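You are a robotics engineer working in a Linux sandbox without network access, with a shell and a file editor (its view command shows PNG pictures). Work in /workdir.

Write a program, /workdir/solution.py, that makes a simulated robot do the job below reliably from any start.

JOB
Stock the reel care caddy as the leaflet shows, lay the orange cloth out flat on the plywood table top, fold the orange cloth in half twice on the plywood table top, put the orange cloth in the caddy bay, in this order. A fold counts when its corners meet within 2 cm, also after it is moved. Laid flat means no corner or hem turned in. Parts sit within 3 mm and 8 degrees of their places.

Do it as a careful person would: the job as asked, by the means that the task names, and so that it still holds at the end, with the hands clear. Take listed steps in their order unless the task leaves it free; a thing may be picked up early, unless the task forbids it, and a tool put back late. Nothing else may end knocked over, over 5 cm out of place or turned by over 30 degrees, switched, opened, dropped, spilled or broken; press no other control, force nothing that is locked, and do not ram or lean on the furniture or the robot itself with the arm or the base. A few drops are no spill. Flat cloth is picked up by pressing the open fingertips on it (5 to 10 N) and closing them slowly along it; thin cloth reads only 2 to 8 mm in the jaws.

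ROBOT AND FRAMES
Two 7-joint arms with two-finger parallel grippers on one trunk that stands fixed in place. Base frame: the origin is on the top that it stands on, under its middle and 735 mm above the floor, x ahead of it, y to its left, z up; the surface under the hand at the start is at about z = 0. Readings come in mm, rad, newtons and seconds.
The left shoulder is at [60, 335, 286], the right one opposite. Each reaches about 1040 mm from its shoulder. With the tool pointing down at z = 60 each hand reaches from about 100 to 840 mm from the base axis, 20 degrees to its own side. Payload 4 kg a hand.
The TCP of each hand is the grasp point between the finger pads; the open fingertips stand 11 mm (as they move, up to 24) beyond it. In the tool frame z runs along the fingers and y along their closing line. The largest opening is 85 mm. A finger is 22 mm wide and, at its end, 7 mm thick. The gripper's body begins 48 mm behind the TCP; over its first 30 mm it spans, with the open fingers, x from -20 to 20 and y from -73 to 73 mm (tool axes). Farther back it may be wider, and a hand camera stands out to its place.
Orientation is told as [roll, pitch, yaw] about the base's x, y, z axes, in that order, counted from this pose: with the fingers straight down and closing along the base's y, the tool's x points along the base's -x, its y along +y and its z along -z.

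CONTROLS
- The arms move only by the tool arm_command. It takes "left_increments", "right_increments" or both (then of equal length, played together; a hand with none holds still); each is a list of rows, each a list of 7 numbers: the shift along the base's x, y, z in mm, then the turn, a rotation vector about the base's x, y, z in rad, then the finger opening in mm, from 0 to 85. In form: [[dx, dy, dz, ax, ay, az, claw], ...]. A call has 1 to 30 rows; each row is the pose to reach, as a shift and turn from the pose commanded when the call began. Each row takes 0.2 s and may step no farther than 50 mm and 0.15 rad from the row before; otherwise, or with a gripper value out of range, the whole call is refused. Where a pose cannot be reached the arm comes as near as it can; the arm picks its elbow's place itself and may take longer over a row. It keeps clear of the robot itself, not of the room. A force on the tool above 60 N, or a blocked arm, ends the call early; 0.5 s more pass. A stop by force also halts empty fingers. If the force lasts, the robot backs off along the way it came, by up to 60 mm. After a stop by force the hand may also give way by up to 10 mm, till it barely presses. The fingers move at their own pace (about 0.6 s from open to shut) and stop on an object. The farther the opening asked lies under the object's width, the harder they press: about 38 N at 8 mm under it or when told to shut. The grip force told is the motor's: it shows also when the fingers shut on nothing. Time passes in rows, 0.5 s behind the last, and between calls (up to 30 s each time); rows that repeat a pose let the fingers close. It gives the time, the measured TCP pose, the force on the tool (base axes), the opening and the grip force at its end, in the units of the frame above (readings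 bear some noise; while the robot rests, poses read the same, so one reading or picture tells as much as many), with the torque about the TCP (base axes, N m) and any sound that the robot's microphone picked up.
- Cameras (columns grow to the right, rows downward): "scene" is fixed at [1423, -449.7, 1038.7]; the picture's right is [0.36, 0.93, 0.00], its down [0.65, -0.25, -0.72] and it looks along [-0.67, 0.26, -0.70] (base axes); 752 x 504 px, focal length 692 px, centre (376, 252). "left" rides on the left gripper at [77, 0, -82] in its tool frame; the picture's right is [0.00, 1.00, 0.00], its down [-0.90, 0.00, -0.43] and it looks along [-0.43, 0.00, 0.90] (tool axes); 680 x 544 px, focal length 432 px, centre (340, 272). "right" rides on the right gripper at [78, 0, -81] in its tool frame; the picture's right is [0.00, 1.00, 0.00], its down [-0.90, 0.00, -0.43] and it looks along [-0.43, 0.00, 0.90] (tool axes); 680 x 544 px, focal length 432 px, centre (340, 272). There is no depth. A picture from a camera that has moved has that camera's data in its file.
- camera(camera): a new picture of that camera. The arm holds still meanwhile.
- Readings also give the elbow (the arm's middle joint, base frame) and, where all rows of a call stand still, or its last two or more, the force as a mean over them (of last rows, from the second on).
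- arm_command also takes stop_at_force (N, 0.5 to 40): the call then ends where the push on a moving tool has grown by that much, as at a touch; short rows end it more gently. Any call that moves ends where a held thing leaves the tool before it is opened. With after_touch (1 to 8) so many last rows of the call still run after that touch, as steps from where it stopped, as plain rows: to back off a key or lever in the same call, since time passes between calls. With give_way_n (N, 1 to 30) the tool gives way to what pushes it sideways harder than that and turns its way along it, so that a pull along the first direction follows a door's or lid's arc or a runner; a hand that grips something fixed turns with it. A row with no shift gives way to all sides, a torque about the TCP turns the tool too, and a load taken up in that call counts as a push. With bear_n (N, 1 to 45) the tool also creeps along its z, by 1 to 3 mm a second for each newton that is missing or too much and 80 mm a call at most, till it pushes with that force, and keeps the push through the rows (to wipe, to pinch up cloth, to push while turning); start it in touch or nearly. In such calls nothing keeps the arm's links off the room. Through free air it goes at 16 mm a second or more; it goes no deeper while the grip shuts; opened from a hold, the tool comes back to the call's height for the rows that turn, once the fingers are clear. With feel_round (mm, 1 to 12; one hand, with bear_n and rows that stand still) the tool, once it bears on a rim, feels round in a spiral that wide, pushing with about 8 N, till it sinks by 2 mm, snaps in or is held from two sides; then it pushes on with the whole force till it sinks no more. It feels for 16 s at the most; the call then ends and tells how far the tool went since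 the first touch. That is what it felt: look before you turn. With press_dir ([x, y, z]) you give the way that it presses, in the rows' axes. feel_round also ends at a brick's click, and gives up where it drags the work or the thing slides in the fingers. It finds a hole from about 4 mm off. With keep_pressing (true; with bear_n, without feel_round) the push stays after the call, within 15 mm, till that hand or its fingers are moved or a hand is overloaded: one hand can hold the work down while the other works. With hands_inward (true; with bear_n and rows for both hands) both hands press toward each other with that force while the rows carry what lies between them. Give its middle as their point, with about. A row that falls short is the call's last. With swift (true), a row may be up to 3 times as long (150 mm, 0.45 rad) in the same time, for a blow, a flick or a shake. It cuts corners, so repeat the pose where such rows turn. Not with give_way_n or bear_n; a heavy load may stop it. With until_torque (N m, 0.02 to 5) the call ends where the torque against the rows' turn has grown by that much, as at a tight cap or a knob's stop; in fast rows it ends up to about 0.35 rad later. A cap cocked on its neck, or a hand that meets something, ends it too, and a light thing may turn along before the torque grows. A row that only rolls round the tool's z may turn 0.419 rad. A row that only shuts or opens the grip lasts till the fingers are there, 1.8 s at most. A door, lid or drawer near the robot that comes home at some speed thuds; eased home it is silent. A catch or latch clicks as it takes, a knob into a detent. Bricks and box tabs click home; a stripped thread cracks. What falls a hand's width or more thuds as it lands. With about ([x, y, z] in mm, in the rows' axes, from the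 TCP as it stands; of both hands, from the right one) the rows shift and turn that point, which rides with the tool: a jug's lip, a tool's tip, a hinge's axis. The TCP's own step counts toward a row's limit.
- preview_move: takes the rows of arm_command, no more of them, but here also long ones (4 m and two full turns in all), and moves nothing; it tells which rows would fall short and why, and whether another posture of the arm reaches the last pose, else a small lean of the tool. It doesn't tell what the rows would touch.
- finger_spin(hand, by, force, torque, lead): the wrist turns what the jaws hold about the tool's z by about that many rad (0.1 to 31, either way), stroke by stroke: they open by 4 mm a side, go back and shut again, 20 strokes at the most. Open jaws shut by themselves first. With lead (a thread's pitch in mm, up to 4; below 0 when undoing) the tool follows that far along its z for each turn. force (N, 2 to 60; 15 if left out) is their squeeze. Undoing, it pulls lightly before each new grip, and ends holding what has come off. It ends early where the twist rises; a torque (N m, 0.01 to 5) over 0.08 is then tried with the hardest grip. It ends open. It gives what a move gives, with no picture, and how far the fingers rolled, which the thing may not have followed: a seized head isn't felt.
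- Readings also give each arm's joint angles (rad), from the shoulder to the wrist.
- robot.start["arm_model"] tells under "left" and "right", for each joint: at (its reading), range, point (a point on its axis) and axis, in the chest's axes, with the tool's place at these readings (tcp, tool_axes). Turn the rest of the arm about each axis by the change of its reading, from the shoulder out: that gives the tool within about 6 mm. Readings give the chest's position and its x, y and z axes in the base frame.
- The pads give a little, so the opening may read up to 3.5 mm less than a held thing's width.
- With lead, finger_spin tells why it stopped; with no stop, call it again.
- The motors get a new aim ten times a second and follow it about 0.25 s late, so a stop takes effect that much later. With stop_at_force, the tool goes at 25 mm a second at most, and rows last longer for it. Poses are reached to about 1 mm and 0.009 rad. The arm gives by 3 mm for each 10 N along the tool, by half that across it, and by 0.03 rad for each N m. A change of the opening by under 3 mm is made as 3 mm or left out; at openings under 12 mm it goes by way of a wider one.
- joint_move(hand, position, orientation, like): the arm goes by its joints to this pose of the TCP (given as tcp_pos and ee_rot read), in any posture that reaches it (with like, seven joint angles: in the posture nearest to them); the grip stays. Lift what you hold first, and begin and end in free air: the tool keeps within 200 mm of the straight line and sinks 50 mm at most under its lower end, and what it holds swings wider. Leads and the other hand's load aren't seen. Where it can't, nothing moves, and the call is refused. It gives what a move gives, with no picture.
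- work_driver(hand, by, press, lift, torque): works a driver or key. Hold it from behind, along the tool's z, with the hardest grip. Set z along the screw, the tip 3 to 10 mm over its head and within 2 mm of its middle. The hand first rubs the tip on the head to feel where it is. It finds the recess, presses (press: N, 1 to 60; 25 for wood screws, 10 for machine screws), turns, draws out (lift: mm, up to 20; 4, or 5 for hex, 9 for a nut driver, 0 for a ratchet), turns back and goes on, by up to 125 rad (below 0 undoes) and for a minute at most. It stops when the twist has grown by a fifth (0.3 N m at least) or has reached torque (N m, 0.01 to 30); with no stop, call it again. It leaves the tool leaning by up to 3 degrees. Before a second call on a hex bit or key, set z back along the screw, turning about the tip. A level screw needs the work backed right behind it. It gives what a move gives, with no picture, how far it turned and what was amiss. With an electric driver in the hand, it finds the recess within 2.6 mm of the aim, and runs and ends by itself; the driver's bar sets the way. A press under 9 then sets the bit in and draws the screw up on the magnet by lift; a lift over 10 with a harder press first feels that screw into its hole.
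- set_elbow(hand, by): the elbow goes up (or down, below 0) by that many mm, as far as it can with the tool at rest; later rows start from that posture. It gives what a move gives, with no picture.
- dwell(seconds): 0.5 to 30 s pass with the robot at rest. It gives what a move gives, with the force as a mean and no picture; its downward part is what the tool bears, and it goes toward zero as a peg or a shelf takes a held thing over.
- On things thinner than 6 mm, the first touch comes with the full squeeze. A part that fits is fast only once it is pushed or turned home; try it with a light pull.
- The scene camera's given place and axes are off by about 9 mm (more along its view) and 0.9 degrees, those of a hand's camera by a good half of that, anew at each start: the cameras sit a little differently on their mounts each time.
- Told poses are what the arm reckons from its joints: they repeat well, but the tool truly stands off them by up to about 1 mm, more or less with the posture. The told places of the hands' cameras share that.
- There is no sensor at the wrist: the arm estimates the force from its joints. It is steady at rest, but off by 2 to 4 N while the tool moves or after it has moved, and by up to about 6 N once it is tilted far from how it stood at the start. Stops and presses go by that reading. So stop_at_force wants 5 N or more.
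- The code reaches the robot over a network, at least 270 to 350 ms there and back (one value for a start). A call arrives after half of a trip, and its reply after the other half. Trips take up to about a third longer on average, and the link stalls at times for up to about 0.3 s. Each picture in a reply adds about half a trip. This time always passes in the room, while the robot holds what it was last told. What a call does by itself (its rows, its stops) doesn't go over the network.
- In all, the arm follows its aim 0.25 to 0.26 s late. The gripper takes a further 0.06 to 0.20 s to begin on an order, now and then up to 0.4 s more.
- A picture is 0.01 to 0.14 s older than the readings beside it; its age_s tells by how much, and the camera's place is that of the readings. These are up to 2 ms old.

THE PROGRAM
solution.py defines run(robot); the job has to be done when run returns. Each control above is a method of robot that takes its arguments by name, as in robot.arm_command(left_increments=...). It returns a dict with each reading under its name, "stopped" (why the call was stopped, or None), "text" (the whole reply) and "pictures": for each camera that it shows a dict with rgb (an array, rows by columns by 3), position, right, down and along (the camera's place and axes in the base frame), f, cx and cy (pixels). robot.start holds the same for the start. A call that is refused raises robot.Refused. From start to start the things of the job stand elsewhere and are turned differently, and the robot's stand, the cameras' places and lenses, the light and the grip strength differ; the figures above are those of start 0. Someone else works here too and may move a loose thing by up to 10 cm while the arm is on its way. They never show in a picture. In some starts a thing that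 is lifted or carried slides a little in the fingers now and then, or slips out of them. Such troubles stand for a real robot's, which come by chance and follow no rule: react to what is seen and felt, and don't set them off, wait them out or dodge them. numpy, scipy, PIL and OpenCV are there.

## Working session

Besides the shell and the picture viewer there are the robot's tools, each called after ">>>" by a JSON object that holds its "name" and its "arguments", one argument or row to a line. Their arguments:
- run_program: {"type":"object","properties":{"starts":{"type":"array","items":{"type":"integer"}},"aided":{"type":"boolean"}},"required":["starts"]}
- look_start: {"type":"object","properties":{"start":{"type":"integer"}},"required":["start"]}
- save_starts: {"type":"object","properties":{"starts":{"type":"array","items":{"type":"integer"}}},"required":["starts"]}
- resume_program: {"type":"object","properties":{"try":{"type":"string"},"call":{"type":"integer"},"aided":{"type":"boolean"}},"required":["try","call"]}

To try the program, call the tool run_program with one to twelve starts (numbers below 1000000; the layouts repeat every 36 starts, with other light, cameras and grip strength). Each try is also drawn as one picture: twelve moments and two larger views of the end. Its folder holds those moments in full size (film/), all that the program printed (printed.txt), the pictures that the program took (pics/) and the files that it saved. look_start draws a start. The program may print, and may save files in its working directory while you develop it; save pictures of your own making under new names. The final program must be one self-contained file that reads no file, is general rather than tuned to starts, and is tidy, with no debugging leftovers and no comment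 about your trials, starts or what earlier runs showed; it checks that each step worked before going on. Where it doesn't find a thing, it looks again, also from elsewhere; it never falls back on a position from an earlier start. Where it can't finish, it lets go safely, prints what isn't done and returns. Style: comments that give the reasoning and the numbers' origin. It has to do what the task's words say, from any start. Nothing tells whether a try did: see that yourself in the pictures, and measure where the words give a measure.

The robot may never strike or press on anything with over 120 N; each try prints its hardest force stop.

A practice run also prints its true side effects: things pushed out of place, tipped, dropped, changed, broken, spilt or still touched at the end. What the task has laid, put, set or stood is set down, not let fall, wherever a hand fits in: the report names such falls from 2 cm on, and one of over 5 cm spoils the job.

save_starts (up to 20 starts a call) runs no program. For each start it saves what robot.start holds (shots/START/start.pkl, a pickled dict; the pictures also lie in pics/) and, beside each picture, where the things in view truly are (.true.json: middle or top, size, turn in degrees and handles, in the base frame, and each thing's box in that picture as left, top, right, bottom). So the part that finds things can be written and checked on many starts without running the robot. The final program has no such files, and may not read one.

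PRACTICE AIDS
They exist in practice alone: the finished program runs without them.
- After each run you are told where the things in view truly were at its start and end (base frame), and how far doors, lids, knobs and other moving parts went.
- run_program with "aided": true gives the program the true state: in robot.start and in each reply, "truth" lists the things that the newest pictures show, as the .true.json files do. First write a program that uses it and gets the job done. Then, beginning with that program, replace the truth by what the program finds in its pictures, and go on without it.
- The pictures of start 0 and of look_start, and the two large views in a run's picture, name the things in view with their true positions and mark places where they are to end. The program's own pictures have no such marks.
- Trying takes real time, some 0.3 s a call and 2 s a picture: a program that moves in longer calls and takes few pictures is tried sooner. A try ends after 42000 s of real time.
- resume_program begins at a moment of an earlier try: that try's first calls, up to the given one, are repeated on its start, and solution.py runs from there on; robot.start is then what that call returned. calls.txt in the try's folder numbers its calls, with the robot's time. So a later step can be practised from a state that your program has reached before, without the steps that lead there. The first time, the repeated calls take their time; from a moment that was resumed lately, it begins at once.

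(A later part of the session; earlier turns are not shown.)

```bash
cd /workdir; cat src/50_bench.py src/70_outline.py
```

```text
# --------------------------------------------------------------------------- the bench

# The hand as balls in the tool frame (x, y, z, radius): knuckles, body, camera, wrist.
HAND_BALLS = np.array([[0, 0, -8, 16], [0, 38, -50, 28], [0, -38, -50, 28], [-12, 0, -100, 45],
                       [75, 0, -97, 32], [55, 22, -152, 35], [55, -22, -152, 35],
                       [0, 0, -160, 48], [0, 0, -230, 52], [0, 0, -310, 66]], float)
UPPER_ARM, FOREARM = 421.0, 314.0
LEAFLET_WIDTH, LEAFLET_HEIGHT, LEAFLET_SLOPE = 420.0, 265.0, np.radians(60)
TALLEST = 95.0          # top of the tallest container in the caddy
WALLS = np.array([at(-CADDY_HALF, 0), at(CADDY_HALF, RACK_Z)])
RACK = np.array([[HOLE_U[0] - 20, HOLE_V - 20, 0], [HOLE_U[-1] + 8, HOLE_V + 20, TALLEST]])
CELL = 5.0
BEND = 1.93             # of the wrist; its joint allows 2.04
TWIST = 2.65            # of the camera from the far side; the last joint allows 3.05


def forearm_of(hand, wrist):
    """From the wrist to the elbow, with the elbow up."""
    span, along = min(dist(wrist, SHOULDER[hand]), LONGEST), unit(wrist - SHOULDER[hand])
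    back = (span ** 2 + FOREARM ** 2 - UPPER_ARM ** 2) / (2 * span)
    return unit(UP - along * along[2]) * np.sqrt(max(FOREARM ** 2 - back ** 2, 0)) - along * back


def wrist_bend(hand, pose):
    return np.arccos(np.clip(-unit(forearm_of(hand, wrist_of(pose))) @ axes_of(pose)[:, 2], -1, 1))


def twist(hand, pose):
    return abs(wrap(pose[3] - heading(outward(hand, pose))))


def can_take(hand, pose):
    """Whether the pose is in reach, with the last two joints well off their stops."""
    wrist = wrist_of(pose)
    return bool(SHORTEST <= dist(wrist, SHOULDER[hand]) <= LONGEST + 1
                and np.hypot(*(wrist - SHOULDER[hand])[:2]) > 160
                and np.hypot(*wrist[:2]) > 150                         # off the trunk
                and wrist_bend(hand, pose) < BEND and twist(hand, pose) < TWIST)


def overlook(hand, spot, height, short=0.13):
    """A pose whose camera sees the spot from that height, as nearly from above as it can."""
    way = outward(hand, at(spot, 0))
    for back in sorted(range(-200, 600, 20), key=lambda b: abs(b - height / 10)):
        # Aiming short by that angle puts the spot in the half of the picture free of fingers.
        pose = pose_at((0, 0, 0), heading(way), way * (CAMERA_PITCH + np.arctan2(back, height) - short))
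        pose[:3] = at(spot, height) - back * way - axes_of(pose) @ CAMERA
        wrist = wrist_of(pose)
        # Not over the first joint, nor with the wrist straight: the elbow would swing aside.
        if (SHORTEST + 15 < dist(wrist, SHOULDER[hand]) <= LONGEST and (wrist - SHOULDER[hand]) @ way > 160
                and wrist_bend(hand, pose) > 0.4):
            return pose
    return None


def arm_balls(hand, pose):
    """Centres and radii of balls that enclose the hand and the forearm, out to the elbow."""
    centres = pose[:3] + HAND_BALLS[:, :3] @ axes_of(pose).T
    forearm = centres[-1] + np.outer([0.25, 0.5, 0.75, 1], forearm_of(hand, centres[-1]))
    return np.vstack([centres, forearm]), np.append(HAND_BALLS[:, 3], [55.0] * 4)


def swung_arm(hand, pose):
    """Centres of balls along the arm, with the elbow as far to either side as it may stray in
    one move: by 25 degrees, or by up to 85 where the wrist is nearly straight."""
    shoulder, wrist = SHOULDER[hand], wrist_of(pose)
    swing = unit(wrist - shoulder) * np.clip(1.8 - 2.5 * wrist_bend(hand, pose), 0.45, 1.5)
    upper, shares = wrist + forearm_of(hand, wrist) - shoulder, np.array([[0.0], [0.2], [0.4], [0.6]])
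    elbows = [shoulder + cv2.Rodrigues(side * swing)[0] @ upper for side in (-1, 1)]
    return np.vstack([elbow + shares * (end - elbow) for elbow in elbows for end in (shoulder, wrist)])


def gap_between(poses):
    """The least distance between the two arms at these poses."""
    def whole_arm(hand):
        centres, radii = arm_balls(hand, poses[hand])
        upper = centres[-1] + np.outer([0.2, 0.4, 0.6, 0.8, 1], SHOULDER[hand] - centres[-1])
        return np.vstack([centres, upper]), np.append(radii, [65.0] * 5)

    (a, ra), (b, rb) = map(whole_arm, HANDS)
    return (np.linalg.norm(a[:, None] - b, axis=2) - ra[:, None] - rb).min()


def outside_box(points, low, high):
    return np.linalg.norm(np.maximum(np.maximum(low - points, points - high), 0), axis=-1)


class Bench:
    """What the pictures have shown of the table: caddy, leaflet and the free top."""

    def __init__(self):
        self.caddy = {}       # by hand: each arm's reckoning is about 1 mm off the other's
        self.white = {}       # by hand: the labels' colour in that camera
        self.cells = grid((500, -100), (750, 850), CELL, 0)
        self.top = np.zeros(self.cells.shape[:2], bool)
        self.room = None      # distance of each cell from the border of the free top
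        self.leaflet = None   # its two ends in u and its foot in v
        self.edge = None      # a point on the table's edge in front of the bay, and the way in

    def frame(self):
        return np.mean(list(self.caddy.values()), 0)

    def behind_the_rack(self, hand):
        """Whether that arm has to reach past the leaflet."""
        return from_base(self.frame(), SHOULDER[hand])[1] > 0

    def add_view(self, hand, view):
        """Plywood and cloth are warmer than the labels; the floor and the leaflet are not."""
        pixels = view.project(self.cells)
        tones = cv2.GaussianBlur(view.sample(view.tones(self.white[hand]), pixels), (0, 0), 1)
        warm = (tones[..., 0] + tones[..., 1] > 0.13) & (tones[..., 2] > -1.3) & view.sees(pixels)
        warm = cv2.morphologyEx(warm.astype(np.uint8), cv2.MORPH_OPEN, np.ones((5, 5), np.uint8))
        labels = cv2.connectedComponents(warm, connectivity=4)[1]
        self.top |= (labels == np.bincount(labels[warm > 0], minlength=1).argmax()) & (warm > 0)
        self.map_room()
        self.find_edge(hand, view)

    def map_room(self):
        local = from_base(self.frame(), self.cells)[..., :2]
        caddy = (np.abs(local) < CADDY_HALF).all(-1)
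        free = binary_fill_holes(self.top | caddy) & ~caddy
        self.room = CELL * (distance_transform_edt(free) - distance_transform_edt(~free))
        # The leaflet is what covers the top behind the rack; its ends are sought from outside.
        def first_covered(u, v):
            line = np.column_stack(np.broadcast_arrays(u, v, 0))
            return line[(self.room_at(to_base(self.frame(), line)) < 0).argmax()]

        foot = min(first_covered(u, np.arange(150, 400, CELL))[1] for u in (-80, -40, 0, 40))
        first, last = (first_covered(side * np.arange(400, 0, -CELL), foot + 60)[0] for side in (-1, 1))
        # Where the top beside it wasn't seen, its width tells the end. It may stand a little askew.
        first = max(first, min(last, LEAFLET_WIDTH / 2) - LEAFLET_WIDTH - 15)
        self.leaflet = first, last, foot - 15

    def find_edge(self, hand, view):
        """Fit a line to the table's edge in front of the bay, if the view shows enough of it."""
        rays = to_base(self.frame(), grid((200, -400), (400, 200), 1, 0).transpose(1, 0, 2)[::10])
        pixels = view.project(rays)
        seen, warm = view.sees(pixels), view.sample(view.tones(self.white[hand]), pixels)[..., :2].sum(-1)
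        table = warm[seen & (self.room_at(rays) > 20)]
        if len(table) < 1000:
            return
        # The edge is the steepest rise from the floor to the plywood, where no cloth lies on it.
        plywood = np.percentile(table, 20)
        rise = gaussian_filter1d(np.minimum(warm, plywood), 2, axis=1, order=1)
        rise *= ~maximum_filter1d(~seen | (warm > plywood + 0.4), 25, axis=1)
        marks = rays[np.arange(len(rays)), rise.argmax(1)][rise.max(1) > 0.02]
        lines = [np.abs(np.cross(marks - a, unit(b - a))[:, 2]) < 1.5
                 for a, b in itertools.combinations(marks[::2], 2)]
        if lines and max(map(np.sum, lines)) > 14:
            middle, along, _ = fit_line(marks[max(lines, key=np.sum)])
            if along @ toward(self.frame()[2]) > 0.8:
                self.edge = middle, np.cross(UP, along)

    def overhang(self, points):
        return (self.edge[0] - points) @ self.edge[1]

    def shift_caddy(self, hand, pose):
        change = pose - self.caddy[hand]
        self.caddy = {hand: old + change for hand, old in self.caddy.items()}

    def check_caddy(self, hand, view):
        """Correct the caddy's pose by a few mm from a close view; False if it isn't there."""
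        share, pose, _ = fit_rack(view, self.caddy[hand])
        if share > 0.1:
            self.shift_caddy(hand, pose)
        return share > 0.1

    def follow_caddy(self, hand, view, least=0.4):
        """Find the caddy anew in a view from above: it stands loose, and someone may move it."""
        for half, spread in ((180, 0.05), (300, 0.6)):
            share, pose, _ = refind_rack(view, self.caddy[hand], half, spread)
            if share > least:
                self.shift_caddy(hand, pose)
                self.map_room()
                return True
        return False

    def room_at(self, points):
        """How far these points lie inside the free top; below zero outside it."""
        index = (np.asarray(points)[..., 1::-1] - self.cells[0, 0, 1::-1]) / CELL
        room = map_coordinates(self.room, index.reshape(-1, 2).T, order=1, mode="nearest")
        return room.reshape(index.shape[:-1])

    def cloth_room(self, points):
        """The same for the cloth, which also keeps off the robot's feet."""
        feet = [np.linalg.norm((points - foot)[..., :2], axis=-1) for foot in SHOULDER.values()]
        return np.minimum.reduce([self.room_at(points), points[..., 0] - 120, *np.subtract(feet, 130)])

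    def sliding_room(self, points):
        """The same for cloth that may jut over the front edge."""
        return self.cloth_room(points + np.maximum(self.overhang(points) + 90, 0)[..., None] * self.edge[1])

    def over_tall_things(self, points):
        """Whether cloth that hangs at these points would brush the rack or the leaflet."""
        local = from_base(self.frame(), points) * [1, 1, 0]
        first, last, foot = self.leaflet
        return min(outside_box(local, *box).min()
                   for box in (RACK, ([first, foot, 0], [last, foot + 250, 0]))) < 10

    def clearance(self, hand, pose, tallest_in_bay=0.0):
        """How far the arm keeps off the caddy, what stands in it and the leaflet."""
        (centres, radii), swung = arm_balls(hand, pose), swung_arm(hand, pose)
        local = from_base(self.frame(), np.vstack([centres, swung]))
        radii = np.append(radii, [46.0] * len(swung))
        u, v, z = local.T
        first, last, foot = self.leaflet or (-400, 400, CADDY_HALF[1])
        face = (foot - v) * np.sin(LEAFLET_SLOPE) + z * np.cos(LEAFLET_SLOPE)
        aside = np.maximum(first - u, u - last)
        front = np.maximum(face, z - LEAFLET_HEIGHT)
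        leaflet = np.where((aside > 0) & (front > 0), np.hypot(aside, front),
                           np.maximum(aside, front))
        walls = outside_box(local, WALLS[0], at(WALLS[1], max(RACK_Z, tallest_in_bay)))
        return (np.minimum.reduce([leaflet, walls, outside_box(local, *RACK)]) - radii).min()


def route(bench, hand, start, goal, lowest):
    """Up, across and down to the goal, crossing no lower than lowest and clear of the bench."""
    for z in np.arange(lowest, 451, 30):
        ends = [reaching(hand, changed(pose, z=max(pose[2], z))) for pose in (start, goal)]
        ends[0][3] = ends[1][3] + wrap(ends[0][3] - ends[1][3])
        if all(bench.clearance(hand, pose, TALLEST) > 15 for pose in np.linspace(*ends, 12)[1:-1]):
            break
    return [changed(ends[0], opening=start[6]), ends[1], goal]


def travel(rig, bench, hand, goal, lowest=130.0):
    return rig.go(hand, *route(bench, hand, rig.pose(hand), goal, lowest))


def travel_both(rig, bench, goals, afresh=False):
    """Bring both empty hands to their goals: at once, in turn, or with one parked meanwhile."""
    def ways(plan):
        now = {hand: rig.pose(hand) for hand in HANDS}
        for stage in plan:
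            yield {hand: unwound(hand, [now[hand], *(route(bench, hand, now[hand], stage[hand], 130)
                                                     if hand in stage else [now[hand]] * 3)])
                   for hand in HANDS}
            now.update(stage)

    def gap(plan):
        return min(gap_between({hand: way[k] + t * (way[k + 1] - way[k]) for hand, way in stage.items()})
                   for stage in ways(plan) for k in range(3) for t in (0.2, 0.4, 0.6, 0.8))

    for hand in HANDS:   # all plans count on raised elbows
        rig.raise_elbow(hand)
    in_turn = [[{hand: goals[hand]} for hand in order] for order in (HANDS, HANDS[::-1])]
    plans = [[goals], *in_turn, *([{hand: parking(hand) for hand in plan[1]}, *plan] for plan in in_turn)]
    for stage in list(ways(next((plan for plan in plans if gap(plan) > 5), max(plans[1:], key=gap)))):
        moving = {hand: way[1:] for hand, way in stage.items() if np.ptp(way, axis=0).max() > 0.01}
        if moving:
            rig.move(moving)
    if all(dist(rig.pose(hand)[:3], goals[hand][:3]) < 10 for hand in HANDS):
        return True
    if afresh:
        return False
    unwind_both(rig)   # a joint has met its stop, or one arm the other
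    return travel_both(rig, bench, goals, True)


def unwind_both(rig):
    rig.move({hand: [reaching(hand, changed(rig.pose(hand), z=450))] for hand in HANDS})
    for hand in HANDS * 2:
        if dist(rig.pose(hand)[:3], parking(hand)[:3]) > 20 or abs(rig.read[hand + "_joint angles"][2]) > 0.6:
            rig.unwind(hand)


def park(rig, bench, hand):
    if dist(rig.pose(hand)[:3], parking(hand)[:3]) > 20:
        travel(rig, bench, hand, parking(hand))


def above(hand, p, turned=0.0):
    """Fingers down over the point, the camera turned by so much from the far side."""
    return reaching(hand, pose_at(p, heading(outward(hand, p)) + turned))


def find_caddy(rig, bench, hand):
    """Look over the table, spot by spot, till the rack shows; gives the caddy's rough pose."""
    for spot in ((400, -80), (400, 200), (400, -380), (700, 150), (700, -300)):
        pose = overlook(hand, spot, 560)
        if pose is None:
            continue
        travel(rig, bench, hand, pose) if bench.caddy else rig.go(hand, pose)
        view = rig.look(hand)
        share, caddy, edges = fit_rack(
            view, find_rack(view, spot, 450, np.radians(np.arange(0, 360, 3)))[1], True)
        if share > 0.45:
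            return caddy, (view, edges)
    raise Trouble("the caddy wasn't found")


def calibrate(rig, bench, hand):
    """Find the caddy, and from views of its rack the camera's true mount.

    Turning the hand tells the mount's shift from the caddy's, moving it tells their turns apart.
    """
    caddy, overview = find_caddy(rig, bench, hand)
    sightings = [overview]
    for u, z, turned in ((70, 260, -1.2), (0, 320, 0), (-70, 240, 1.2), (-60, 300, 0.6),
                         (60, 260, -0.6), (0, 250, 0)):
        rig.go(hand, above(hand, to_base(caddy, (u, 60, z)), turned))
        rig.wait(0.5)
        view = rig.look(hand)
        share, _, edges = refind_rack(view, caddy, 180, 0.05, True)
        if share > 0.45:
            sightings.append((view, edges))
        if len(sightings) >= 4:
            pose, mount, misfits = fit_mount(sightings, caddy)
            if max(misfits) < 0.5:   # pixels
                rig.mount[hand], bench.caddy[hand] = mount, pose
                bench.white[hand] = label_white(overview[0].place(mount), pose)
                bench.add_view(hand, overview[0])
                return
            del sightings[int(np.argmax(misfits))]
    raise Trouble(f"the {hand} camera couldn't be calibrated on the caddy")


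def nearer_hand(p):
    return min(HANDS, key=lambda hand: dist(p[:2], SHOULDER[hand][:2]))


def other(hand):
    return HANDS[hand == "left"]


def survey(rig):
    """Calibrate both cameras and map the table round the caddy."""
    bench = Bench()
    unwind_both(rig)
    for hand in HANDS:
        calibrate(rig, bench, hand)
        for u, v in itertools.product((-400, 400), (-170, 170)):
            spot = to_base(bench.caddy[hand], (u, v, 0))
            pose = overlook(hand, spot, 600)
            if spot[0] > 250 and nearer_hand(spot) == hand and pose is not None:
                travel(rig, bench, hand, pose)
                bench.add_view(hand, rig.look(hand))
        park(rig, bench, hand)
    return bench


# -------------------------------------------------------------------- seeing the cloth

SIDE = 310.0            # the cloth's side, measured as it lies flat

# A point of the outline: the way into the cloth there, and how much it is like a true corner.
Corner = namedtuple("Corner", "point inward score")


def crossing(a, b):
    """Where two level lines, each (point, direction, ...), meet."""
    return a[0] + a[1] * np.cross(b[0] - a[0], b[1])[2] / (np.cross(a[1], b[1])[2] + 1e-9)


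def border_of(quad, count):
    return np.concatenate([np.linspace(a, b, count, endpoint=False)
                           for a, b in zip(quad, np.roll(quad, -1, 0))])


class Outline:
    """The cloth as it lies, seen from above at one cell a millimetre."""

    def __init__(self, cells, mask, whole):
        self.origin, self.whole, self.area = cells[0, 0], whole, float(mask.sum())
        self.centre = cells[mask].mean(0)
        self.depth = distance_transform_edt(mask) - distance_transform_edt(~mask)
        border = cv2.findContours(mask.astype(np.uint8), cv2.RETR_EXTERNAL,
                                  cv2.CHAIN_APPROX_NONE)[0][0][::-1, 0]
        border = gaussian_filter1d(cells[border[:, 1], border[:, 0]], 1.5, axis=0, mode="wrap")
        length = np.cumsum(np.linalg.norm(border - np.roll(border, 1, 0), axis=1))
        steps = np.arange(length[0], length[-1], 1.0)
        # Counterclockwise, a point each millimetre.
        self.border = np.column_stack([np.interp(steps, length, c) for c in border.T])

    def inside(self, points):
        """How far the points lie inside the outline."""
        index = (points - self.origin)[..., 1::-1]
        return map_coordinates(self.depth, index.reshape(-1, 2).T, order=1,
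                               mode="nearest").reshape(index.shape[:-1])

    def corners(self):
        """The outline's tips. A true corner is sharp and square, between straight hems; or it
        ends a narrow point of bunched cloth, while a fold makes a wide one."""
        border, found = self.border, []
        before, after = (unit(s * (np.roll(border, -s * 22, 0) - border)) for s in (-1, 1))
        bend = np.arctan2(np.cross(before, after)[:, 2], (before * after).sum(1))
        for i in np.flatnonzero((bend > 0.45) & (bend == maximum_filter1d(bend, 45, mode="wrap"))):
            a, b = (fit_line(border.take(i + s * np.arange(5, 38), 0, mode="wrap")) for s in (-1, 1))
            misfit = [np.arcsin(a[1] @ b[1]) / 0.3, max(a[2], b[2]) / 1.5,
                      dist(crossing(a, b), border[i]) / 8]
            arms = unit(border.take([i - 70, i + 70], 0, mode="wrap") - border[i])
            spread = np.arctan2(np.cross(arms[1], arms[0])[2], arms[0] @ arms[1]) % (2 * np.pi)
            found.append(Corner(border[i], unit(a[1] + b[1]),
                                1 / (1 + np.square(misfit).sum()) - 0.35 * (spread - np.pi / 2)))
        return found

    def quad(self):
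        """The four-cornered figure that fits the outline, counterclockwise."""
        box = cv2.boxPoints(cv2.minAreaRect(self.border[:, :2].astype(np.float32)))
        quad = np.array([at(p, self.origin[2]) for p in box])
        for _ in range(2):
            lines = []
            for a, b in zip(quad, np.roll(quad, -1, 0)):
                marks = np.linspace(a, b, 50)[4:-4]
                nearest = np.linalg.norm(marks[:, None] - self.border, axis=2).argmin(1)
                lines.append(fit_line(self.border[nearest]))
            quad = np.array([crossing(lines[k - 1], lines[k]) for k in range(4)])
        return quad

    def turned_in(self):
        """(point, inward, shortfall) of the corners that are turned in; None if a hem is.

        A corner that merely curls up is still pointed. The smallest one that can be turned in has
        legs of 20 mm: it falls 14 mm short, and is 28 mm wide where it ends.
        """
        quad, faults = self.quad(), []
        sides = np.linalg.norm(quad - np.roll(quad, -1, 0), axis=1)
        hems = border_of(quad, 10).reshape(4, 10, 3)[:, 2:-1]
        if (np.abs(sides - SIDE).max() > 15 or abs(dist(*quad[::2]) - dist(*quad[1::2])) > 45
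                or self.inside(hems).min() < -10):
            return None
        for corner in quad:
            inward = unit(quad.mean(0) - corner)
            cells = to_base([*corner[:2], heading(inward)], grid((35, 0), (50, 30), 1, 0))
            widths = (self.inside(cells) > 0).sum(0)
            first = (widths[:-4] > 0).argmax()
            if first - 15 > 12 or widths[first + 4] > 22:
                faults.append((corner, inward, first - 15))
        return faults

    def is_flat(self):
        return self.whole and self.turned_in() == []

    def excess(self, long, short):
        """By how much the outline is longer, wider and more askew than a rectangle of that size."""
        quad = self.quad()
        sides = np.linalg.norm(quad - np.roll(quad, -1, 0), axis=1)
        sides = np.roll(sides, int(sides[::2].sum() < sides[1::2].sum()))
        return np.append(sides - [long, short] * 2, (dist(quad[0], quad[2]) - dist(quad[1], quad[3])) / 2)


def box_corners(low, high):
    return np.array(list(itertools.product(*zip(low, high))), float)


def see_cloth(bench, hand, view, centre, least=0.08):
    """The largest patch on the table that is much redder than the plywood, or None."""
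    cells = grid(centre, (400, 400), 1.0, min(floor_under(bench.frame(), at(centre, 0)), BAY_Z) + 2)
    pixels = view.project(cells)

    def behind(box):
        covered = np.zeros(view.grey.shape, np.float32)
        hull = view.project(to_base(bench.caddy[hand], box_corners(box[0] - 2, box[1] + 2)))
        cv2.fillConvexPoly(covered, cv2.convexHull(hull.clip(-9999, 9999).astype(np.int32)), 1.0)
        return view.sample(covered, pixels) > 0.5

    room, seen, caddy = bench.room_at(cells), view.sees(pixels), behind(WALLS)
    table = seen & (room > 10) & ~caddy
    if table.sum() < 2.5 * least * SIDE ** 2:
        return None
    tones = view.sample(view.tones(bench.white[hand]), pixels)
    red, yellow, _ = np.moveaxis(tones - np.percentile(tones[table], 25, axis=0), -1, 0)
    # The cloth is 0.33 redder than the plywood; its border is half way up. The caddy's wood is
    # as red, but only 0.15 yellower where the cloth is 0.45.
    mask = ((red > 0.18) & seen & ~behind(RACK)
            & np.where(caddy, cv2.GaussianBlur(yellow, (0, 0), 1.5) > 0.32, room > -30))
    mask = cv2.morphologyEx(mask.astype(np.uint8), cv2.MORPH_OPEN, np.ones((3, 3), np.uint8))
    labels = cv2.connectedComponents(mask, connectivity=4)[1]
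    mask = binary_fill_holes(labels == np.bincount(labels[(mask > 0) & ((room > 0) | caddy)],
                                                   minlength=2).argmax())
    if not least < mask.sum() / SIDE ** 2 < 1.5:
        return None
    rim = cv2.dilate(mask.astype(np.uint8), np.ones((5, 5), np.uint8)) > 0
    whole = seen[rim].all() and not (rim[[0, -1]].any() or rim[:, [0, -1]].any())
    return Outline(cells, mask, whole)
```

```bash
cd /workdir; cat src/75_plan.py src/77_edge.py
```

```text
# ------------------------------------------------------- planning to hang and lay the cloth

PINCH = 40.0            # opening of a pinch; it takes half of that up into the jaws
PINCH_INSET = 31.0      # from a corner along its hem: nearer, the outer finger curls the corner under

# One way to hang the cloth from two pinches and lay it down: the span between them, how far
# behind them it comes to lie, its length then, how far the fingers point toward it, and the
# pinches' path (behind and over their last place). Down a slope the hem trails from its first
# touch, about 35 mm behind its last place, and the drag pulls it straight.
Drape = namedtuple("Drape", "span behind length nod path")
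SPREAD = Drape(200.0, 295.0, SIDE, 0.0, ((370, 323), (170, 146), (55, 45), (15, 18), (0, 14)))
FOLD = Drape(278.0, 143.0, SIDE / 2, 0.75, ((195, 175), (180, 150), (140, 115), (45, 38), (0, 12)))

# Where the held line comes to rest: its middle, its heading, and the way the cloth trails.
Lane = namedtuple("Lane", "middle heading trail")
Spot = namedtuple("Spot", "cost point closing")


def fingertip(pose):
    """The spot that the shut fingers pinch: of leaning ones it is toward their lower edge."""
    x, _, z = axes_of(pose).T
    return pose[:3] + 24 * z - 8 * np.clip(x[2] / 0.15, -1, 1) * x


def tips_at(point, facing, lean, opening=0.0):
    pose = pose_at(point, facing, lean, opening)
    return changed(pose, by=point - fingertip(pose))


def touching(point, facing, lean, opening):
    """The pose whose fingertips just touch one layer of cloth there."""
    pose = tips_at(point, facing, lean, opening)
    return changed(pose, z=point[2] + 1 + tip_drop(pose))


def toward_each_other(poses):
    """For each hand, the part along its jaws of the way toward the other hand."""
    middle = np.mean([pose[:3] for pose in poses.values()], 0)
    jaws = {hand: at(axes_of(pose)[:, 1], 0) for hand, pose in poses.items()}
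    return {hand: jaws[hand] * (jaws[hand] @ unit(at(middle - pose[:3], 0))) for hand, pose in poses.items()}


def workable(bench, poses, margin=8):
    return (all(can_take(hand, pose) and bench.clearance(hand, pose) > margin
                for hand, pose in poses.items()) and (len(poses) < 2 or gap_between(poses) > 6))


def cheapest(options, count=None):
    return sorted(options, key=lambda option: option[0])[:count]


def least_cost(options, most):
    return min([most, *(option[0] for option in options)])


def pinch_poses(bench, hand, spots):
    """(cost, pose) of pinches there. Both fingertips must touch, so they lean only sideways."""
    options = []
    for (cost, point, closing), side in itertools.product(spots, (-1, 1)):
        facing = closing + side * np.pi / 2
        tips = point + np.outer([-1, 0, 1], toward(closing)) * (PINCH / 2 + 14)
        floors = floor_under(bench.frame(), tips)
        if (twist(hand, pose_at(point, facing)) < TWIST and dist(point[:2], SHOULDER[hand][:2]) < 940
                and floors.max() == floors.min() < RACK_Z and bench.overhang(tips).max() < -3):
            for lean in np.radians(np.arange(-42, 43, 7)):
                pose = touching(at(point, floors[0]), facing, toward(facing) * lean, PINCH)
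                # Bench.clearance takes the bay as filled to the brim.
                if workable(bench, {hand: changed(pose, by=UP * RACK_Z * (floors[0] > 0))}, 4):
                    options.append((cost + 3 * lean ** 2 + 0.03 * twist(hand, pose) ** 2, pose))
    return cheapest(options)


def pinch_pairs(bench, ends, count):
    """The cheapest (cost, poses by hand) for a hand at one of the spots of each end."""
    pairs = []
    for order in (ends, ends[::-1]):
        left, right = (pinch_poses(bench, *job)[:16] for job in zip(HANDS, order))
        pairs += [(a[0] + b[0], dict(zip(HANDS, (a[1], b[1])))) for a in left for b in right]

    def apart(poses):   # also when they have shut, and each has come nearer by that
        return min(gap_between(poses), 6 + gap_between(
            {hand: changed(poses[hand], by=way * PINCH / 2)
             for hand, way in toward_each_other(poses).items()})) > 12

    return list(itertools.islice((pair for pair in cheapest(pairs) if apart(pair[1])), count))


def corner_spots(outline, corner, partner, offset):
    """Pinches that far from the tip along its hem, with both fingertips on the cloth."""
    hem = max((turn(side * np.pi / 4) @ corner.inward for side in (-1, 1)),
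              key=lambda hem: hem @ (partner - corner.point))
    wanted = corner.point + hem * offset
    points, spots = grid(wanted, (45, 45), 3, 0).reshape(-1, 3), []
    for turned in np.radians(np.arange(-90, 90, 22.5)):
        closing = heading(hem) + turned
        pads = np.array([toward(closing) * s * (PINCH / 2 + 5) + toward(closing + np.pi / 2) * t
                         for s in (-1, 0, 1) for t in (-10, 10)])
        good = points[(outline.inside(points[:, None] + pads) > 2).all(1)]
        if len(good):
            away = np.linalg.norm(good - wanted, axis=1)
            # A ridge along the hem would leave the hem creased under; one across it doesn't.
            spots.append(Spot(away.min() / 30 + 2 * abs(turned), good[away.argmin()], closing))
    return spots


def hem_pinches(bench, quad):
    """Pinch pairs at the ends of the quad's first hem; 13 mm inside it, the whole width of the
    fingertips is on the cloth."""
    along = unit(at(quad[1] - quad[0], 0))
    return pinch_pairs(bench, [
        [Spot(0, at(corner, 0) + way * PINCH_INSET + np.cross(UP, along) * 13, heading(along))]
        for corner, way in ((quad[0], along), (quad[1], -along))], 1)


def middle_pinches(bench, quad):
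    """Pinch pairs that raise a ridge along the line half way from the quad's first hem."""
    ends = at(quad[0] + quad[3], 0) / 2, at(quad[1] + quad[2], 0) / 2
    along = unit(ends[1] - ends[0])
    # A pinch that is turned a little can lean toward its shoulder, and so reaches farther.
    return pinch_pairs(bench, [
        [Spot(20 * turned ** 2, end + way * (SIDE - FOLD.span) / 2, heading(along) + np.pi / 2 + turned)
         for turned in np.radians([0, -6, 6, -12, 12])] for end, way in zip(ends, (along, -along))], 2)


def each_hem(quad):
    return [np.roll(quad, k, 0) for k in range(4)]


def laid_quad(lane, drape):
    """The corners as the cloth lies then, counterclockwise."""
    return rectangle(lane.middle + lane.trail * (drape.behind - drape.length), lane.trail, drape.length, SIDE)


def rectangle(hem, axis, length, width):
    """The corners, counterclockwise, beginning with the two of the hem whose middle is given."""
    return to_base([*hem[:2], heading(axis)],
                   [[s * length, t * width / 2, 0] for s, t in ((0, 1), (0, -1), (1, -1), (1, 1))])


def laying(lane, drape):
    nod = drape.nod * np.cross(toward(lane.heading), lane.trail)[2]
    return [(lane.middle + lane.trail * back + UP * up, lane.heading, nod) for back, up in drape.path]


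class Hold:
    """The hands on the cloth as one frame. Its places are (middle of the pinches, heading of
    their line, nod of the fingers to the left of it). The hands lean as little as they can."""

    def __init__(self, poses):
        self.hands = list(poses)
        tips = np.array([fingertip(pose) for pose in poses.values()])
        self.middle, self.span = at(tips.mean(0), 0), dist(tips[0, :2], tips[-1, :2])
        self.heading = heading(tips[-1] - tips[0]) if self.span else poses[self.hands[0]][3]
        self.grips = {hand: (axes_of(pose), pose[3]) for hand, pose in poses.items()}
        self.first_heading = self.heading

    def hand_at(self, hand, point, angle, nod, lean):
        """The pose with that nod, leaning by that much more away from its shoulder."""
        return tips_at(point, self.grips[hand][1] + angle - self.first_heading,
                       toward(angle + np.pi / 2) * nod + outward(hand, point) * lean)

    def poses(self, middle, angle, nod):
        # Hands that are in each other's way nod apart. If one leaned along the line toward the
        # other, it would turn its corner of the cloth under.
        for apart in np.arange(0, 0.9, 0.08):
            poses = {}
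            for hand, side in zip(self.hands, (-1, 1)):
                point = middle + toward(angle) * side * self.span / 2
                own = np.sign(np.cross(toward(angle), outward(hand, point))[2])
                for lean in np.arange(0, 1.3, 0.05):
                    poses[hand] = self.hand_at(hand, point, angle, nod + own * apart, lean)
                    if dist(wrist_of(poses[hand]), SHOULDER[hand]) <= LONGEST - 4:
                        break
            if len(poses) < 2 or gap_between(poses) > 12:
                break
        return poses

    def turns_over(self, body, lane):
        """1 if cloth that lies toward body from the pinches is turned over in that lane, else -1."""
        return -np.cross(toward(self.heading), body)[2] * np.cross(toward(lane.heading), lane.trail)[2]

    def way_to(self, bench, lane, drape):
        """The places from the pinches up, over and down the lane; or None."""
        last = self.heading + wrap(lane.heading - self.heading)
        down = laying(lane._replace(heading=last), drape)
        over = [(self.middle + at(down[0][0] - self.middle, 0) * t,
                 self.heading + (last - self.heading) * t, down[0][2] * t) for t in np.linspace(0, 1, 7)]

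        def brushes(places):
            return bench.over_tall_things(np.array([p + toward(angle) * SIDE * t for p, angle, _ in places
                                                    for t in np.linspace(-0.5, 0.5, 7)]))

        z = drape.path[0][1] + 15 + TALLEST * brushes(over[1:])
        way = ([(at(self.middle, up), self.heading, 0) for up in (40, z / 2)]
               + [(at(p, z), *angles) for p, *angles in over] + down)
        checks = [down[-1], *down[:3], *way[1:8:2], way[0], way[2], (at(lane.middle, 130), *down[0][1:])]
        return way if not brushes(down[:3]) and self.can_follow(bench, checks) else None

    def can_follow(self, bench, places):
        return all(workable(bench, self.poses(*place), 4) for place in places)


class RidgeHold(Hold):
    """A hold on a ridge along the line: the hands only nod about it, so that it stays straight."""

    def hand_at(self, hand, point, angle, nod, lean):
        nod += lean * np.sign(np.cross(toward(angle), outward(hand, point))[2])
        R = cv2.Rodrigues(toward(angle) * nod)[0] @ turn(angle - self.first_heading) @ self.grips[hand][0]
        pose = pose_of(point, R, 0.0)
        pose = tips_at(point, pose[3], pose[4:6])
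        return changed(pose, z=max(pose[2], tip_drop(pose) + 3))


class Lanes:
    """The places where cloth can be laid in one way, best first. then(quad) is the cost of
    taking it up from there for the next step."""

    def __init__(self, bench, drape, then):
        self.bench, self.drape = bench, drape
        self.then = functools.cache(lambda k: then(laid_quad(self.all[k][1], drape)))
        middles = bench.cells[::4, ::4].reshape(-1, 3)
        middles, self.all = middles[bench.cloth_room(middles) > 25], []
        # From the left hand's pinch to the right hand's is the base's -y, give or take 105 degrees.
        for angle, side in itertools.product(np.radians(np.arange(-195, 16, 15)), (-1, 1)):
            trail = np.cross(UP, toward(angle)) * side
            quad = laid_quad(Lane(np.zeros(3), angle, trail), drape)
            room, landing = (bench.cloth_room(middles[:, None] + border_of(quad, 5) + trail * back).min(1)
                             for back in (0, 35))
            cost = np.maximum(60 - np.minimum(room, landing + 15), 0) / 15 + 100 * (room < 32) + 100 * (landing < 12)
            for hand, end in zip(HANDS, (-0.5, 0.5)):
                # With the fingers plumb an arm reaches 720 mm; in the air it may lean for more.
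                for back, easy in ((0, 700), (drape.path[0][0], 840)):
                    point = middles + toward(angle) * end * drape.span + trail * (back - WRIST_BACK * np.sin(drape.nod))
                    reach = np.linalg.norm((point - SHOULDER[hand])[:, :2], axis=1)
                    cost += (np.maximum(np.maximum(reach - easy, 430 - reach), 0) / 150) ** 2
                cost += (np.linalg.norm((middles + quad.mean(0) - SHOULDER[hand])[:, :2], axis=1) / 800) ** 4
                # The knuckles of a hand that nods are low, 85 mm behind the cloth.
                knuckles = from_base(bench.frame(), middles + toward(angle) * end * drape.span - trail * 85)
                cost += drape.nod * (np.maximum(40 - outside_box(knuckles, *WALLS), 0) / 10
                                     + 100 * (knuckles[:, 1] > -40) * (np.abs(knuckles[:, 0]) < 400))
            self.all += [(cost[k], Lane(middles[k], angle, trail)) for k in np.argsort(cost)[:16] if cost[k] < 15]
        self.all = cheapest(self.all)

    def best(self, hold, extra=lambda lane: 0):
        """(cost, lane, way) of the best one that these hands can follow; extra is a further cost."""
        best = 50.0, None, None
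        for cost, k in cheapest((cost + 0.25 * abs(wrap(lane.heading - hold.heading)) + extra(lane), k)
                                for k, (cost, lane) in enumerate(self.all)):
            if cost > best[0] - 0.3:
                break
            way = hold.way_to(self.bench, self.all[k][1], self.drape)
            if way and cost + self.then(k) < best[0]:
                best = cost + self.then(k), self.all[k][1], way
        return best


def fold_plan(bench, lanes, quad):
    """(poses, lane, way) to lift the flat cloth by its middle line and lay it doubled; or None."""
    for _, poses in cheapest(pair for hem in each_hem(quad)[:2] for pair in middle_pinches(bench, hem)):
        _, lane, way = lanes.best(RidgeHold(poses))
        if lane:
            return poses, lane, way
    return None


def fold_places(bench, lanes, quad):
    """(cost, quad) of nearby places from which the flat cloth can be folded, with some reach to spare."""
    shifts, leans = grid((0, 0), (240, 240), 6, 0).reshape(-1, 3), np.radians(np.arange(-42, 43, 7))
    middles, places = at(quad.mean(0), 0) + shifts, []
    for turned in np.radians(np.arange(-45, 45, 7.5)):
        shape = (quad - quad.mean(0)) @ turn(turned).T
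        room = bench.cloth_room(middles[:, None] + border_of(shape, 8)).min(1)
        for along in (unit(hem[1] - hem[0]) for hem in each_hem(shape)):
            wrists = (WRIST_BACK + 24) * (np.outer(np.cos(leans), UP) + np.outer(np.sin(leans), along))
            cost = (np.linalg.norm(shifts, axis=1) / 150 + 4 * abs(turned)
                    + np.maximum(25 - room, 0) / 10 + 100 * (room < 10))
            for hand, end in zip(HANDS, (-0.5, 0.5)):
                spare = LONGEST - np.linalg.norm(
                    middles[:, None] + along * end * FOLD.span + wrists - SHOULDER[hand], axis=2)
                cost += (2 * leans ** 2 + np.maximum(20 - spare, 0) / 8 + 100 * (spare < 4)).min(1)
            places += [(cost.min(), middles[cost.argmin()] + shape)] * bool(cost.min() < 12)
    return list(itertools.islice((place for place in cheapest(places, 12)
                                  if fold_plan(bench, lanes, place[1])), 2))


# -------------------------------------------- planning to take folded cloth by its faces

# A pinch from above shifts folded layers against each other by 10 mm and more. So folded cloth
# is slid till a hem juts over the table's edge, and is taken there between the flat pads.
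# Its four corners are listed counterclockwise, beginning with the two of that hem.
JUT = 15.5              # even limp cloth stands out this far; from 20 mm on it may hang down
PRESS_BACK = 70.0       # the fingertips slide it from there: more cloth before them would buckle

# A hand on a hem: how far its fingers are turned off square, and the side that its camera is on.
Clamp = namedtuple("Clamp", "hand yaw side")


def axis_of(quad):
    """The way from the hem into the cloth."""
    return unit(at(quad[2] + quad[3] - quad[0] - quad[1], 0))


def length_of(quad):
    return dist(quad[:2].mean(0), quad[2:].mean(0))


def hem_first(quad, axis):
    return max(each_hem(quad), key=lambda rolled: axis_of(rolled) @ axis)


def slide_ways(quad, target):
    """(cost, points, headings) of curves for the pressed spot. Cloth that is pulled near one end
    swings in behind like a trailer; what it must be turned beyond that may wrinkle it."""
    axes = axis_of(quad), axis_of(target)
    start, end = (at(q[:2].mean(0), 0) + axis * PRESS_BACK for q, axis in zip((quad, target), axes))
    length, span, angle = length_of(quad), dist(start, end), heading(axes[0])
    arm, limp = length / 2 - PRESS_BACK, 2 * (length / SIDE) ** 3
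    swing = arm / (arm ** 2 + (length ** 2 + dist(*quad[:2]) ** 2) / 12)   # rad for each mm aside
    t = np.linspace(0, 1, 3 + int(max(span / 16, abs(wrap(heading(axes[1]) - angle)) / 0.08)))[:, None]
    for lead, tail in itertools.product((0, 0.35, 0.7), repeat=2):
        points = ((1 - t) ** 3 * start + 3 * (1 - t) ** 2 * t * (start - axes[0] * lead * span)
                  + 3 * (1 - t) * t ** 2 * (end + axes[1] * tail * span) + t ** 3 * end)
        angles, cost = [angle], 0.0
        for x, y, _ in np.diff(points, axis=0):
            c, s = np.cos(angles[-1]), np.sin(angles[-1])
            angles.append(angles[-1] - swing * (c * y - s * x))
            cost += np.hypot(x, y) / 500 + limp * max(c * x + s * y, 0) / 60   # pushing wrinkles it too
        forced = wrap(heading(axes[1]) - angles[-1])
        for first, last in ((0, 1), (0, 0.55), (0.3, 0.7)):
            yield (cost + abs(forced) * (limp + 0.05 / (last - first)), points,
                   angles + forced * np.clip((t[:, 0] - first) / (last - first), 0, 1))


def free_slides(bench, jobs):
    """Of all ways for these (cost, quad, target), those that keep clear: (cost, target, stations)."""
    for cost, quad, target, points, angles in cheapest(
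            (cost + extra, quad, target, points, angles) for cost, quad, target in jobs
            for extra, points, angles in slide_ways(quad, target)):
        border = from_base([*points[0, :2], angles[0]], border_of(quad, 8))
        swept = np.array([to_base([*p[:2], angle], border) for p, angle in zip(points, angles)])
        room, jut = bench.sliding_room(swept).min(1), bench.overhang(swept).max(1)
        if room.min() > min(room[0] - 3, 5) and jut.max() < max(jut[0], JUT) + 18:
            yield cost, target, list(zip(points, angles))


def pressing(bench, hand, stations, turned):
    """Poses with both fingertips on the cloth at each station, or None."""
    poses = []
    for point, angle in stations:
        way = toward(angle + turned)
        way *= np.sign(way @ outward(hand, point))
        lean = least_lean(hand, at(point, 30), way)
        poses.append(touching(at(point, 2), angle + turned, way * min(lean, 1), 70))
        if lean > 0.75 or not workable(bench, {hand: poses[-1]}):
            return None
    return poses


def slide_plan(bench, jobs):
    """(hand, poses, target) for the best of these (cost, quad, target), or None."""
    for _, target, stations in itertools.islice(free_slides(bench, jobs), 40):
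        plans = []
        for hand, turned in itertools.product(HANDS, np.radians(np.arange(0, 360, 30))):
            poses = pressing(bench, hand, stations, turned)
            if poses:
                plans.append((max(np.hypot(*pose[4:6]) + 0.05 * twist(hand, pose) ** 2 for pose in poses)
                              + 0.1 * abs(np.sin(turned)), hand, poses))
        if plans:
            return *cheapest(plans)[0][1:], target
    return None


def clamping(clamp, tip, axis, path, opening=0.0):
    """Poses for each (along the axis, up, degrees) of the path, with the fingertips that far from
    the tip, and the fingers pitched down by that much about the hem."""
    z = turn(clamp.yaw) @ axis
    x = np.cross(z, UP) * clamp.side
    poses = []
    for along, up, degrees in path:
        R = cv2.Rodrigues(np.cross(UP, axis) * np.radians(degrees))[0] @ np.column_stack([x, np.cross(z, x), z])
        poses.append(pose_of(tip + axis * along + UP * up - 24 * R[:, 2], R, opening))
    return poses


def taking(clamp, tip, axis):
    """From above, round the hem and onto it; 12 degrees keep the lower finger off the table."""
    return clamping(clamp, tip, axis, ((-40, 130, 60), (-45, 60, 25), (-35, 2, 12), (0, 2, 12)), 50)


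def folding_over(bench, clamp, tip, axis, depth, length, _):
    """(cost, poses that lay the held hem on the far one, poses that let go). The arch is so low
    that the cloth hangs slack, and what lies on the table stays there."""
    end = length - 2 * depth
    return [(0, clamping(clamp, tip, axis, (
        (8, 25, 45), (30, 52, 80), (70, 75, 90), (130, 85, 90), (190, 75, 90), (end - 40, 52, 92),
        (end - 18, 26, 108), (end - 3, 13, 130))), clamping(clamp, tip + axis * end, axis, (
            (-1, 14, 130), (-1, 14, 130), (35, 14, 130), (45, 80, 110)), 12))]


def into_bay(bench, clamp, tip, axis, depth, length, aside):
    """The same for hanging the cloth and laying it along the bay. It lands 20 mm inside one wall
    and is dragged 40 mm, which pulls it straight. Close to its shoulder the hand must slant."""
    caddy, hang = bench.frame(), length - depth
    for (steep, pitch), way in itertools.product(((90, 55), (90, 68), (70, 55), (55, 55), (45, 50)), (-1, 1)):
        trail = toward(caddy[2]) * way
        middle = to_base(caddy, at(BAY_MIDDLE, BAY_Z)) + np.cross(trail, UP) * aside
        end = middle + trail * (BAY_HALF[0] - 60 - hang)
        near = middle + trail * np.clip((tip - middle) @ trail, -110, 110)   # round the arm's foot
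        lift = clamping(clamp, tip, axis, ((8, 30, 45), (35, 90, 80), (70, hang + 70, 90)))
        over = clamping(clamp, near, unit(axis + trail), ((0, hang + 62, max(steep, 70)),))
        bend = (90 - steep) / 3   # from slanting fingers it hangs that far before them
        down = clamping(clamp, end, trail, (
            (hang + 50 - bend, hang + 55, steep), (hang + 48 - bend, hang + 15, steep),
            (hang + 10 - bend, hang - 25, steep), (70, 65, steep - (steep - pitch) / 7),
            (25, 28, (steep + pitch) / 2), (0, 11, pitch)))
        leave = clamping(clamp, end, trail, ((-1, 12, pitch), (-1, 12, pitch), (-28, 18, pitch + 7),
                                             (-32, 90, min(steep, 75))), 16)
        yield (pitch - steep + 35) / 60 + 0.03 * twist(clamp.hand, down[0]) ** 2, lift + over + down, leave


def clamp_plan(bench, quad, aside, then):
    """(cost, hand, poses to take the hem, to lay it, to let go) or None. The hand takes it that
    far to the right of its middle; then is folding_over or into_bay."""
    axis, hem, plans = axis_of(quad), at(quad[:2].mean(0), 0), []
    for yaw, hand, side in itertools.product(np.radians([0, -7, 7, -14, 14, -21, 21, -28, 28, -35, 35]), HANDS, (-1, 1)):
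        if 3 * yaw ** 2 > least_cost(plans, np.inf):
            break
        # The pad is 22 mm wide; its nearer corner stays 2.5 mm off the table.
        clamp, tip = Clamp(hand, yaw, side), hem + np.cross(axis, UP) * aside
        depth = (bench.overhang(tip) - 2.5 - 11 * abs(np.sin(yaw))) / (axis @ bench.edge[1])
        take = taking(clamp, tip + axis * depth, axis)
        if all(can_take(hand, pose) for pose in take):
            for cost, lay, leave in then(bench, clamp, tip + axis * depth, axis, depth, length_of(quad), aside):
                knots = unwound(hand, take + lay + leave)
                # Bench.clearance takes the bay as filled to the brim.
                if all(workable(bench, {hand: changed(pose, z=max(pose[2], 70))}, 4)
                       for pose in [*knots, *(knots[1:] + knots[:-1]) / 2]):
                    plans.append((cost + 3 * yaw ** 2 + 0.03 * twist(hand, take[-1]) ** 2
                                  + 4 * max(wrist_bend(hand, take[-2]) - 1.75, 0), hand, take, lay, leave))
                    break
    return cheapest(plans)[0] if plans else None


def edge_places(bench, length, then):
    """(cost, quad) of places at the edge where cloth of that length can be taken, and 20 mm to
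    either side of which it can too."""
    middle, inward = bench.edge
    quads = [rectangle(middle + np.cross(inward, UP) * along - inward * JUT, inward, length, SIDE / 2)
             for along in np.arange(-700, 701, 20)]
    costs = np.array([(bench.sliding_room(border_of(quad, 10)).min() > -10
                       and clamp_plan(bench, quad, 0, then) or [np.inf])[0] for quad in quads])
    return [(2 * cost, quad) for cost, quad in zip(maximum_filter1d(costs, 3), quads) if cost < np.inf]


def at_the_edge(bench, places, jut):
    """The places, moved to where the edge was last seen."""
    inward = bench.edge[1]
    hems = [(cost, at(quad[:2].mean(0), 0), length_of(quad)) for cost, quad in places]
    return [(cost, rectangle(hem + inward * (bench.overhang(hem) - jut), inward, length, SIDE / 2))
            for cost, hem, length in hems]
```

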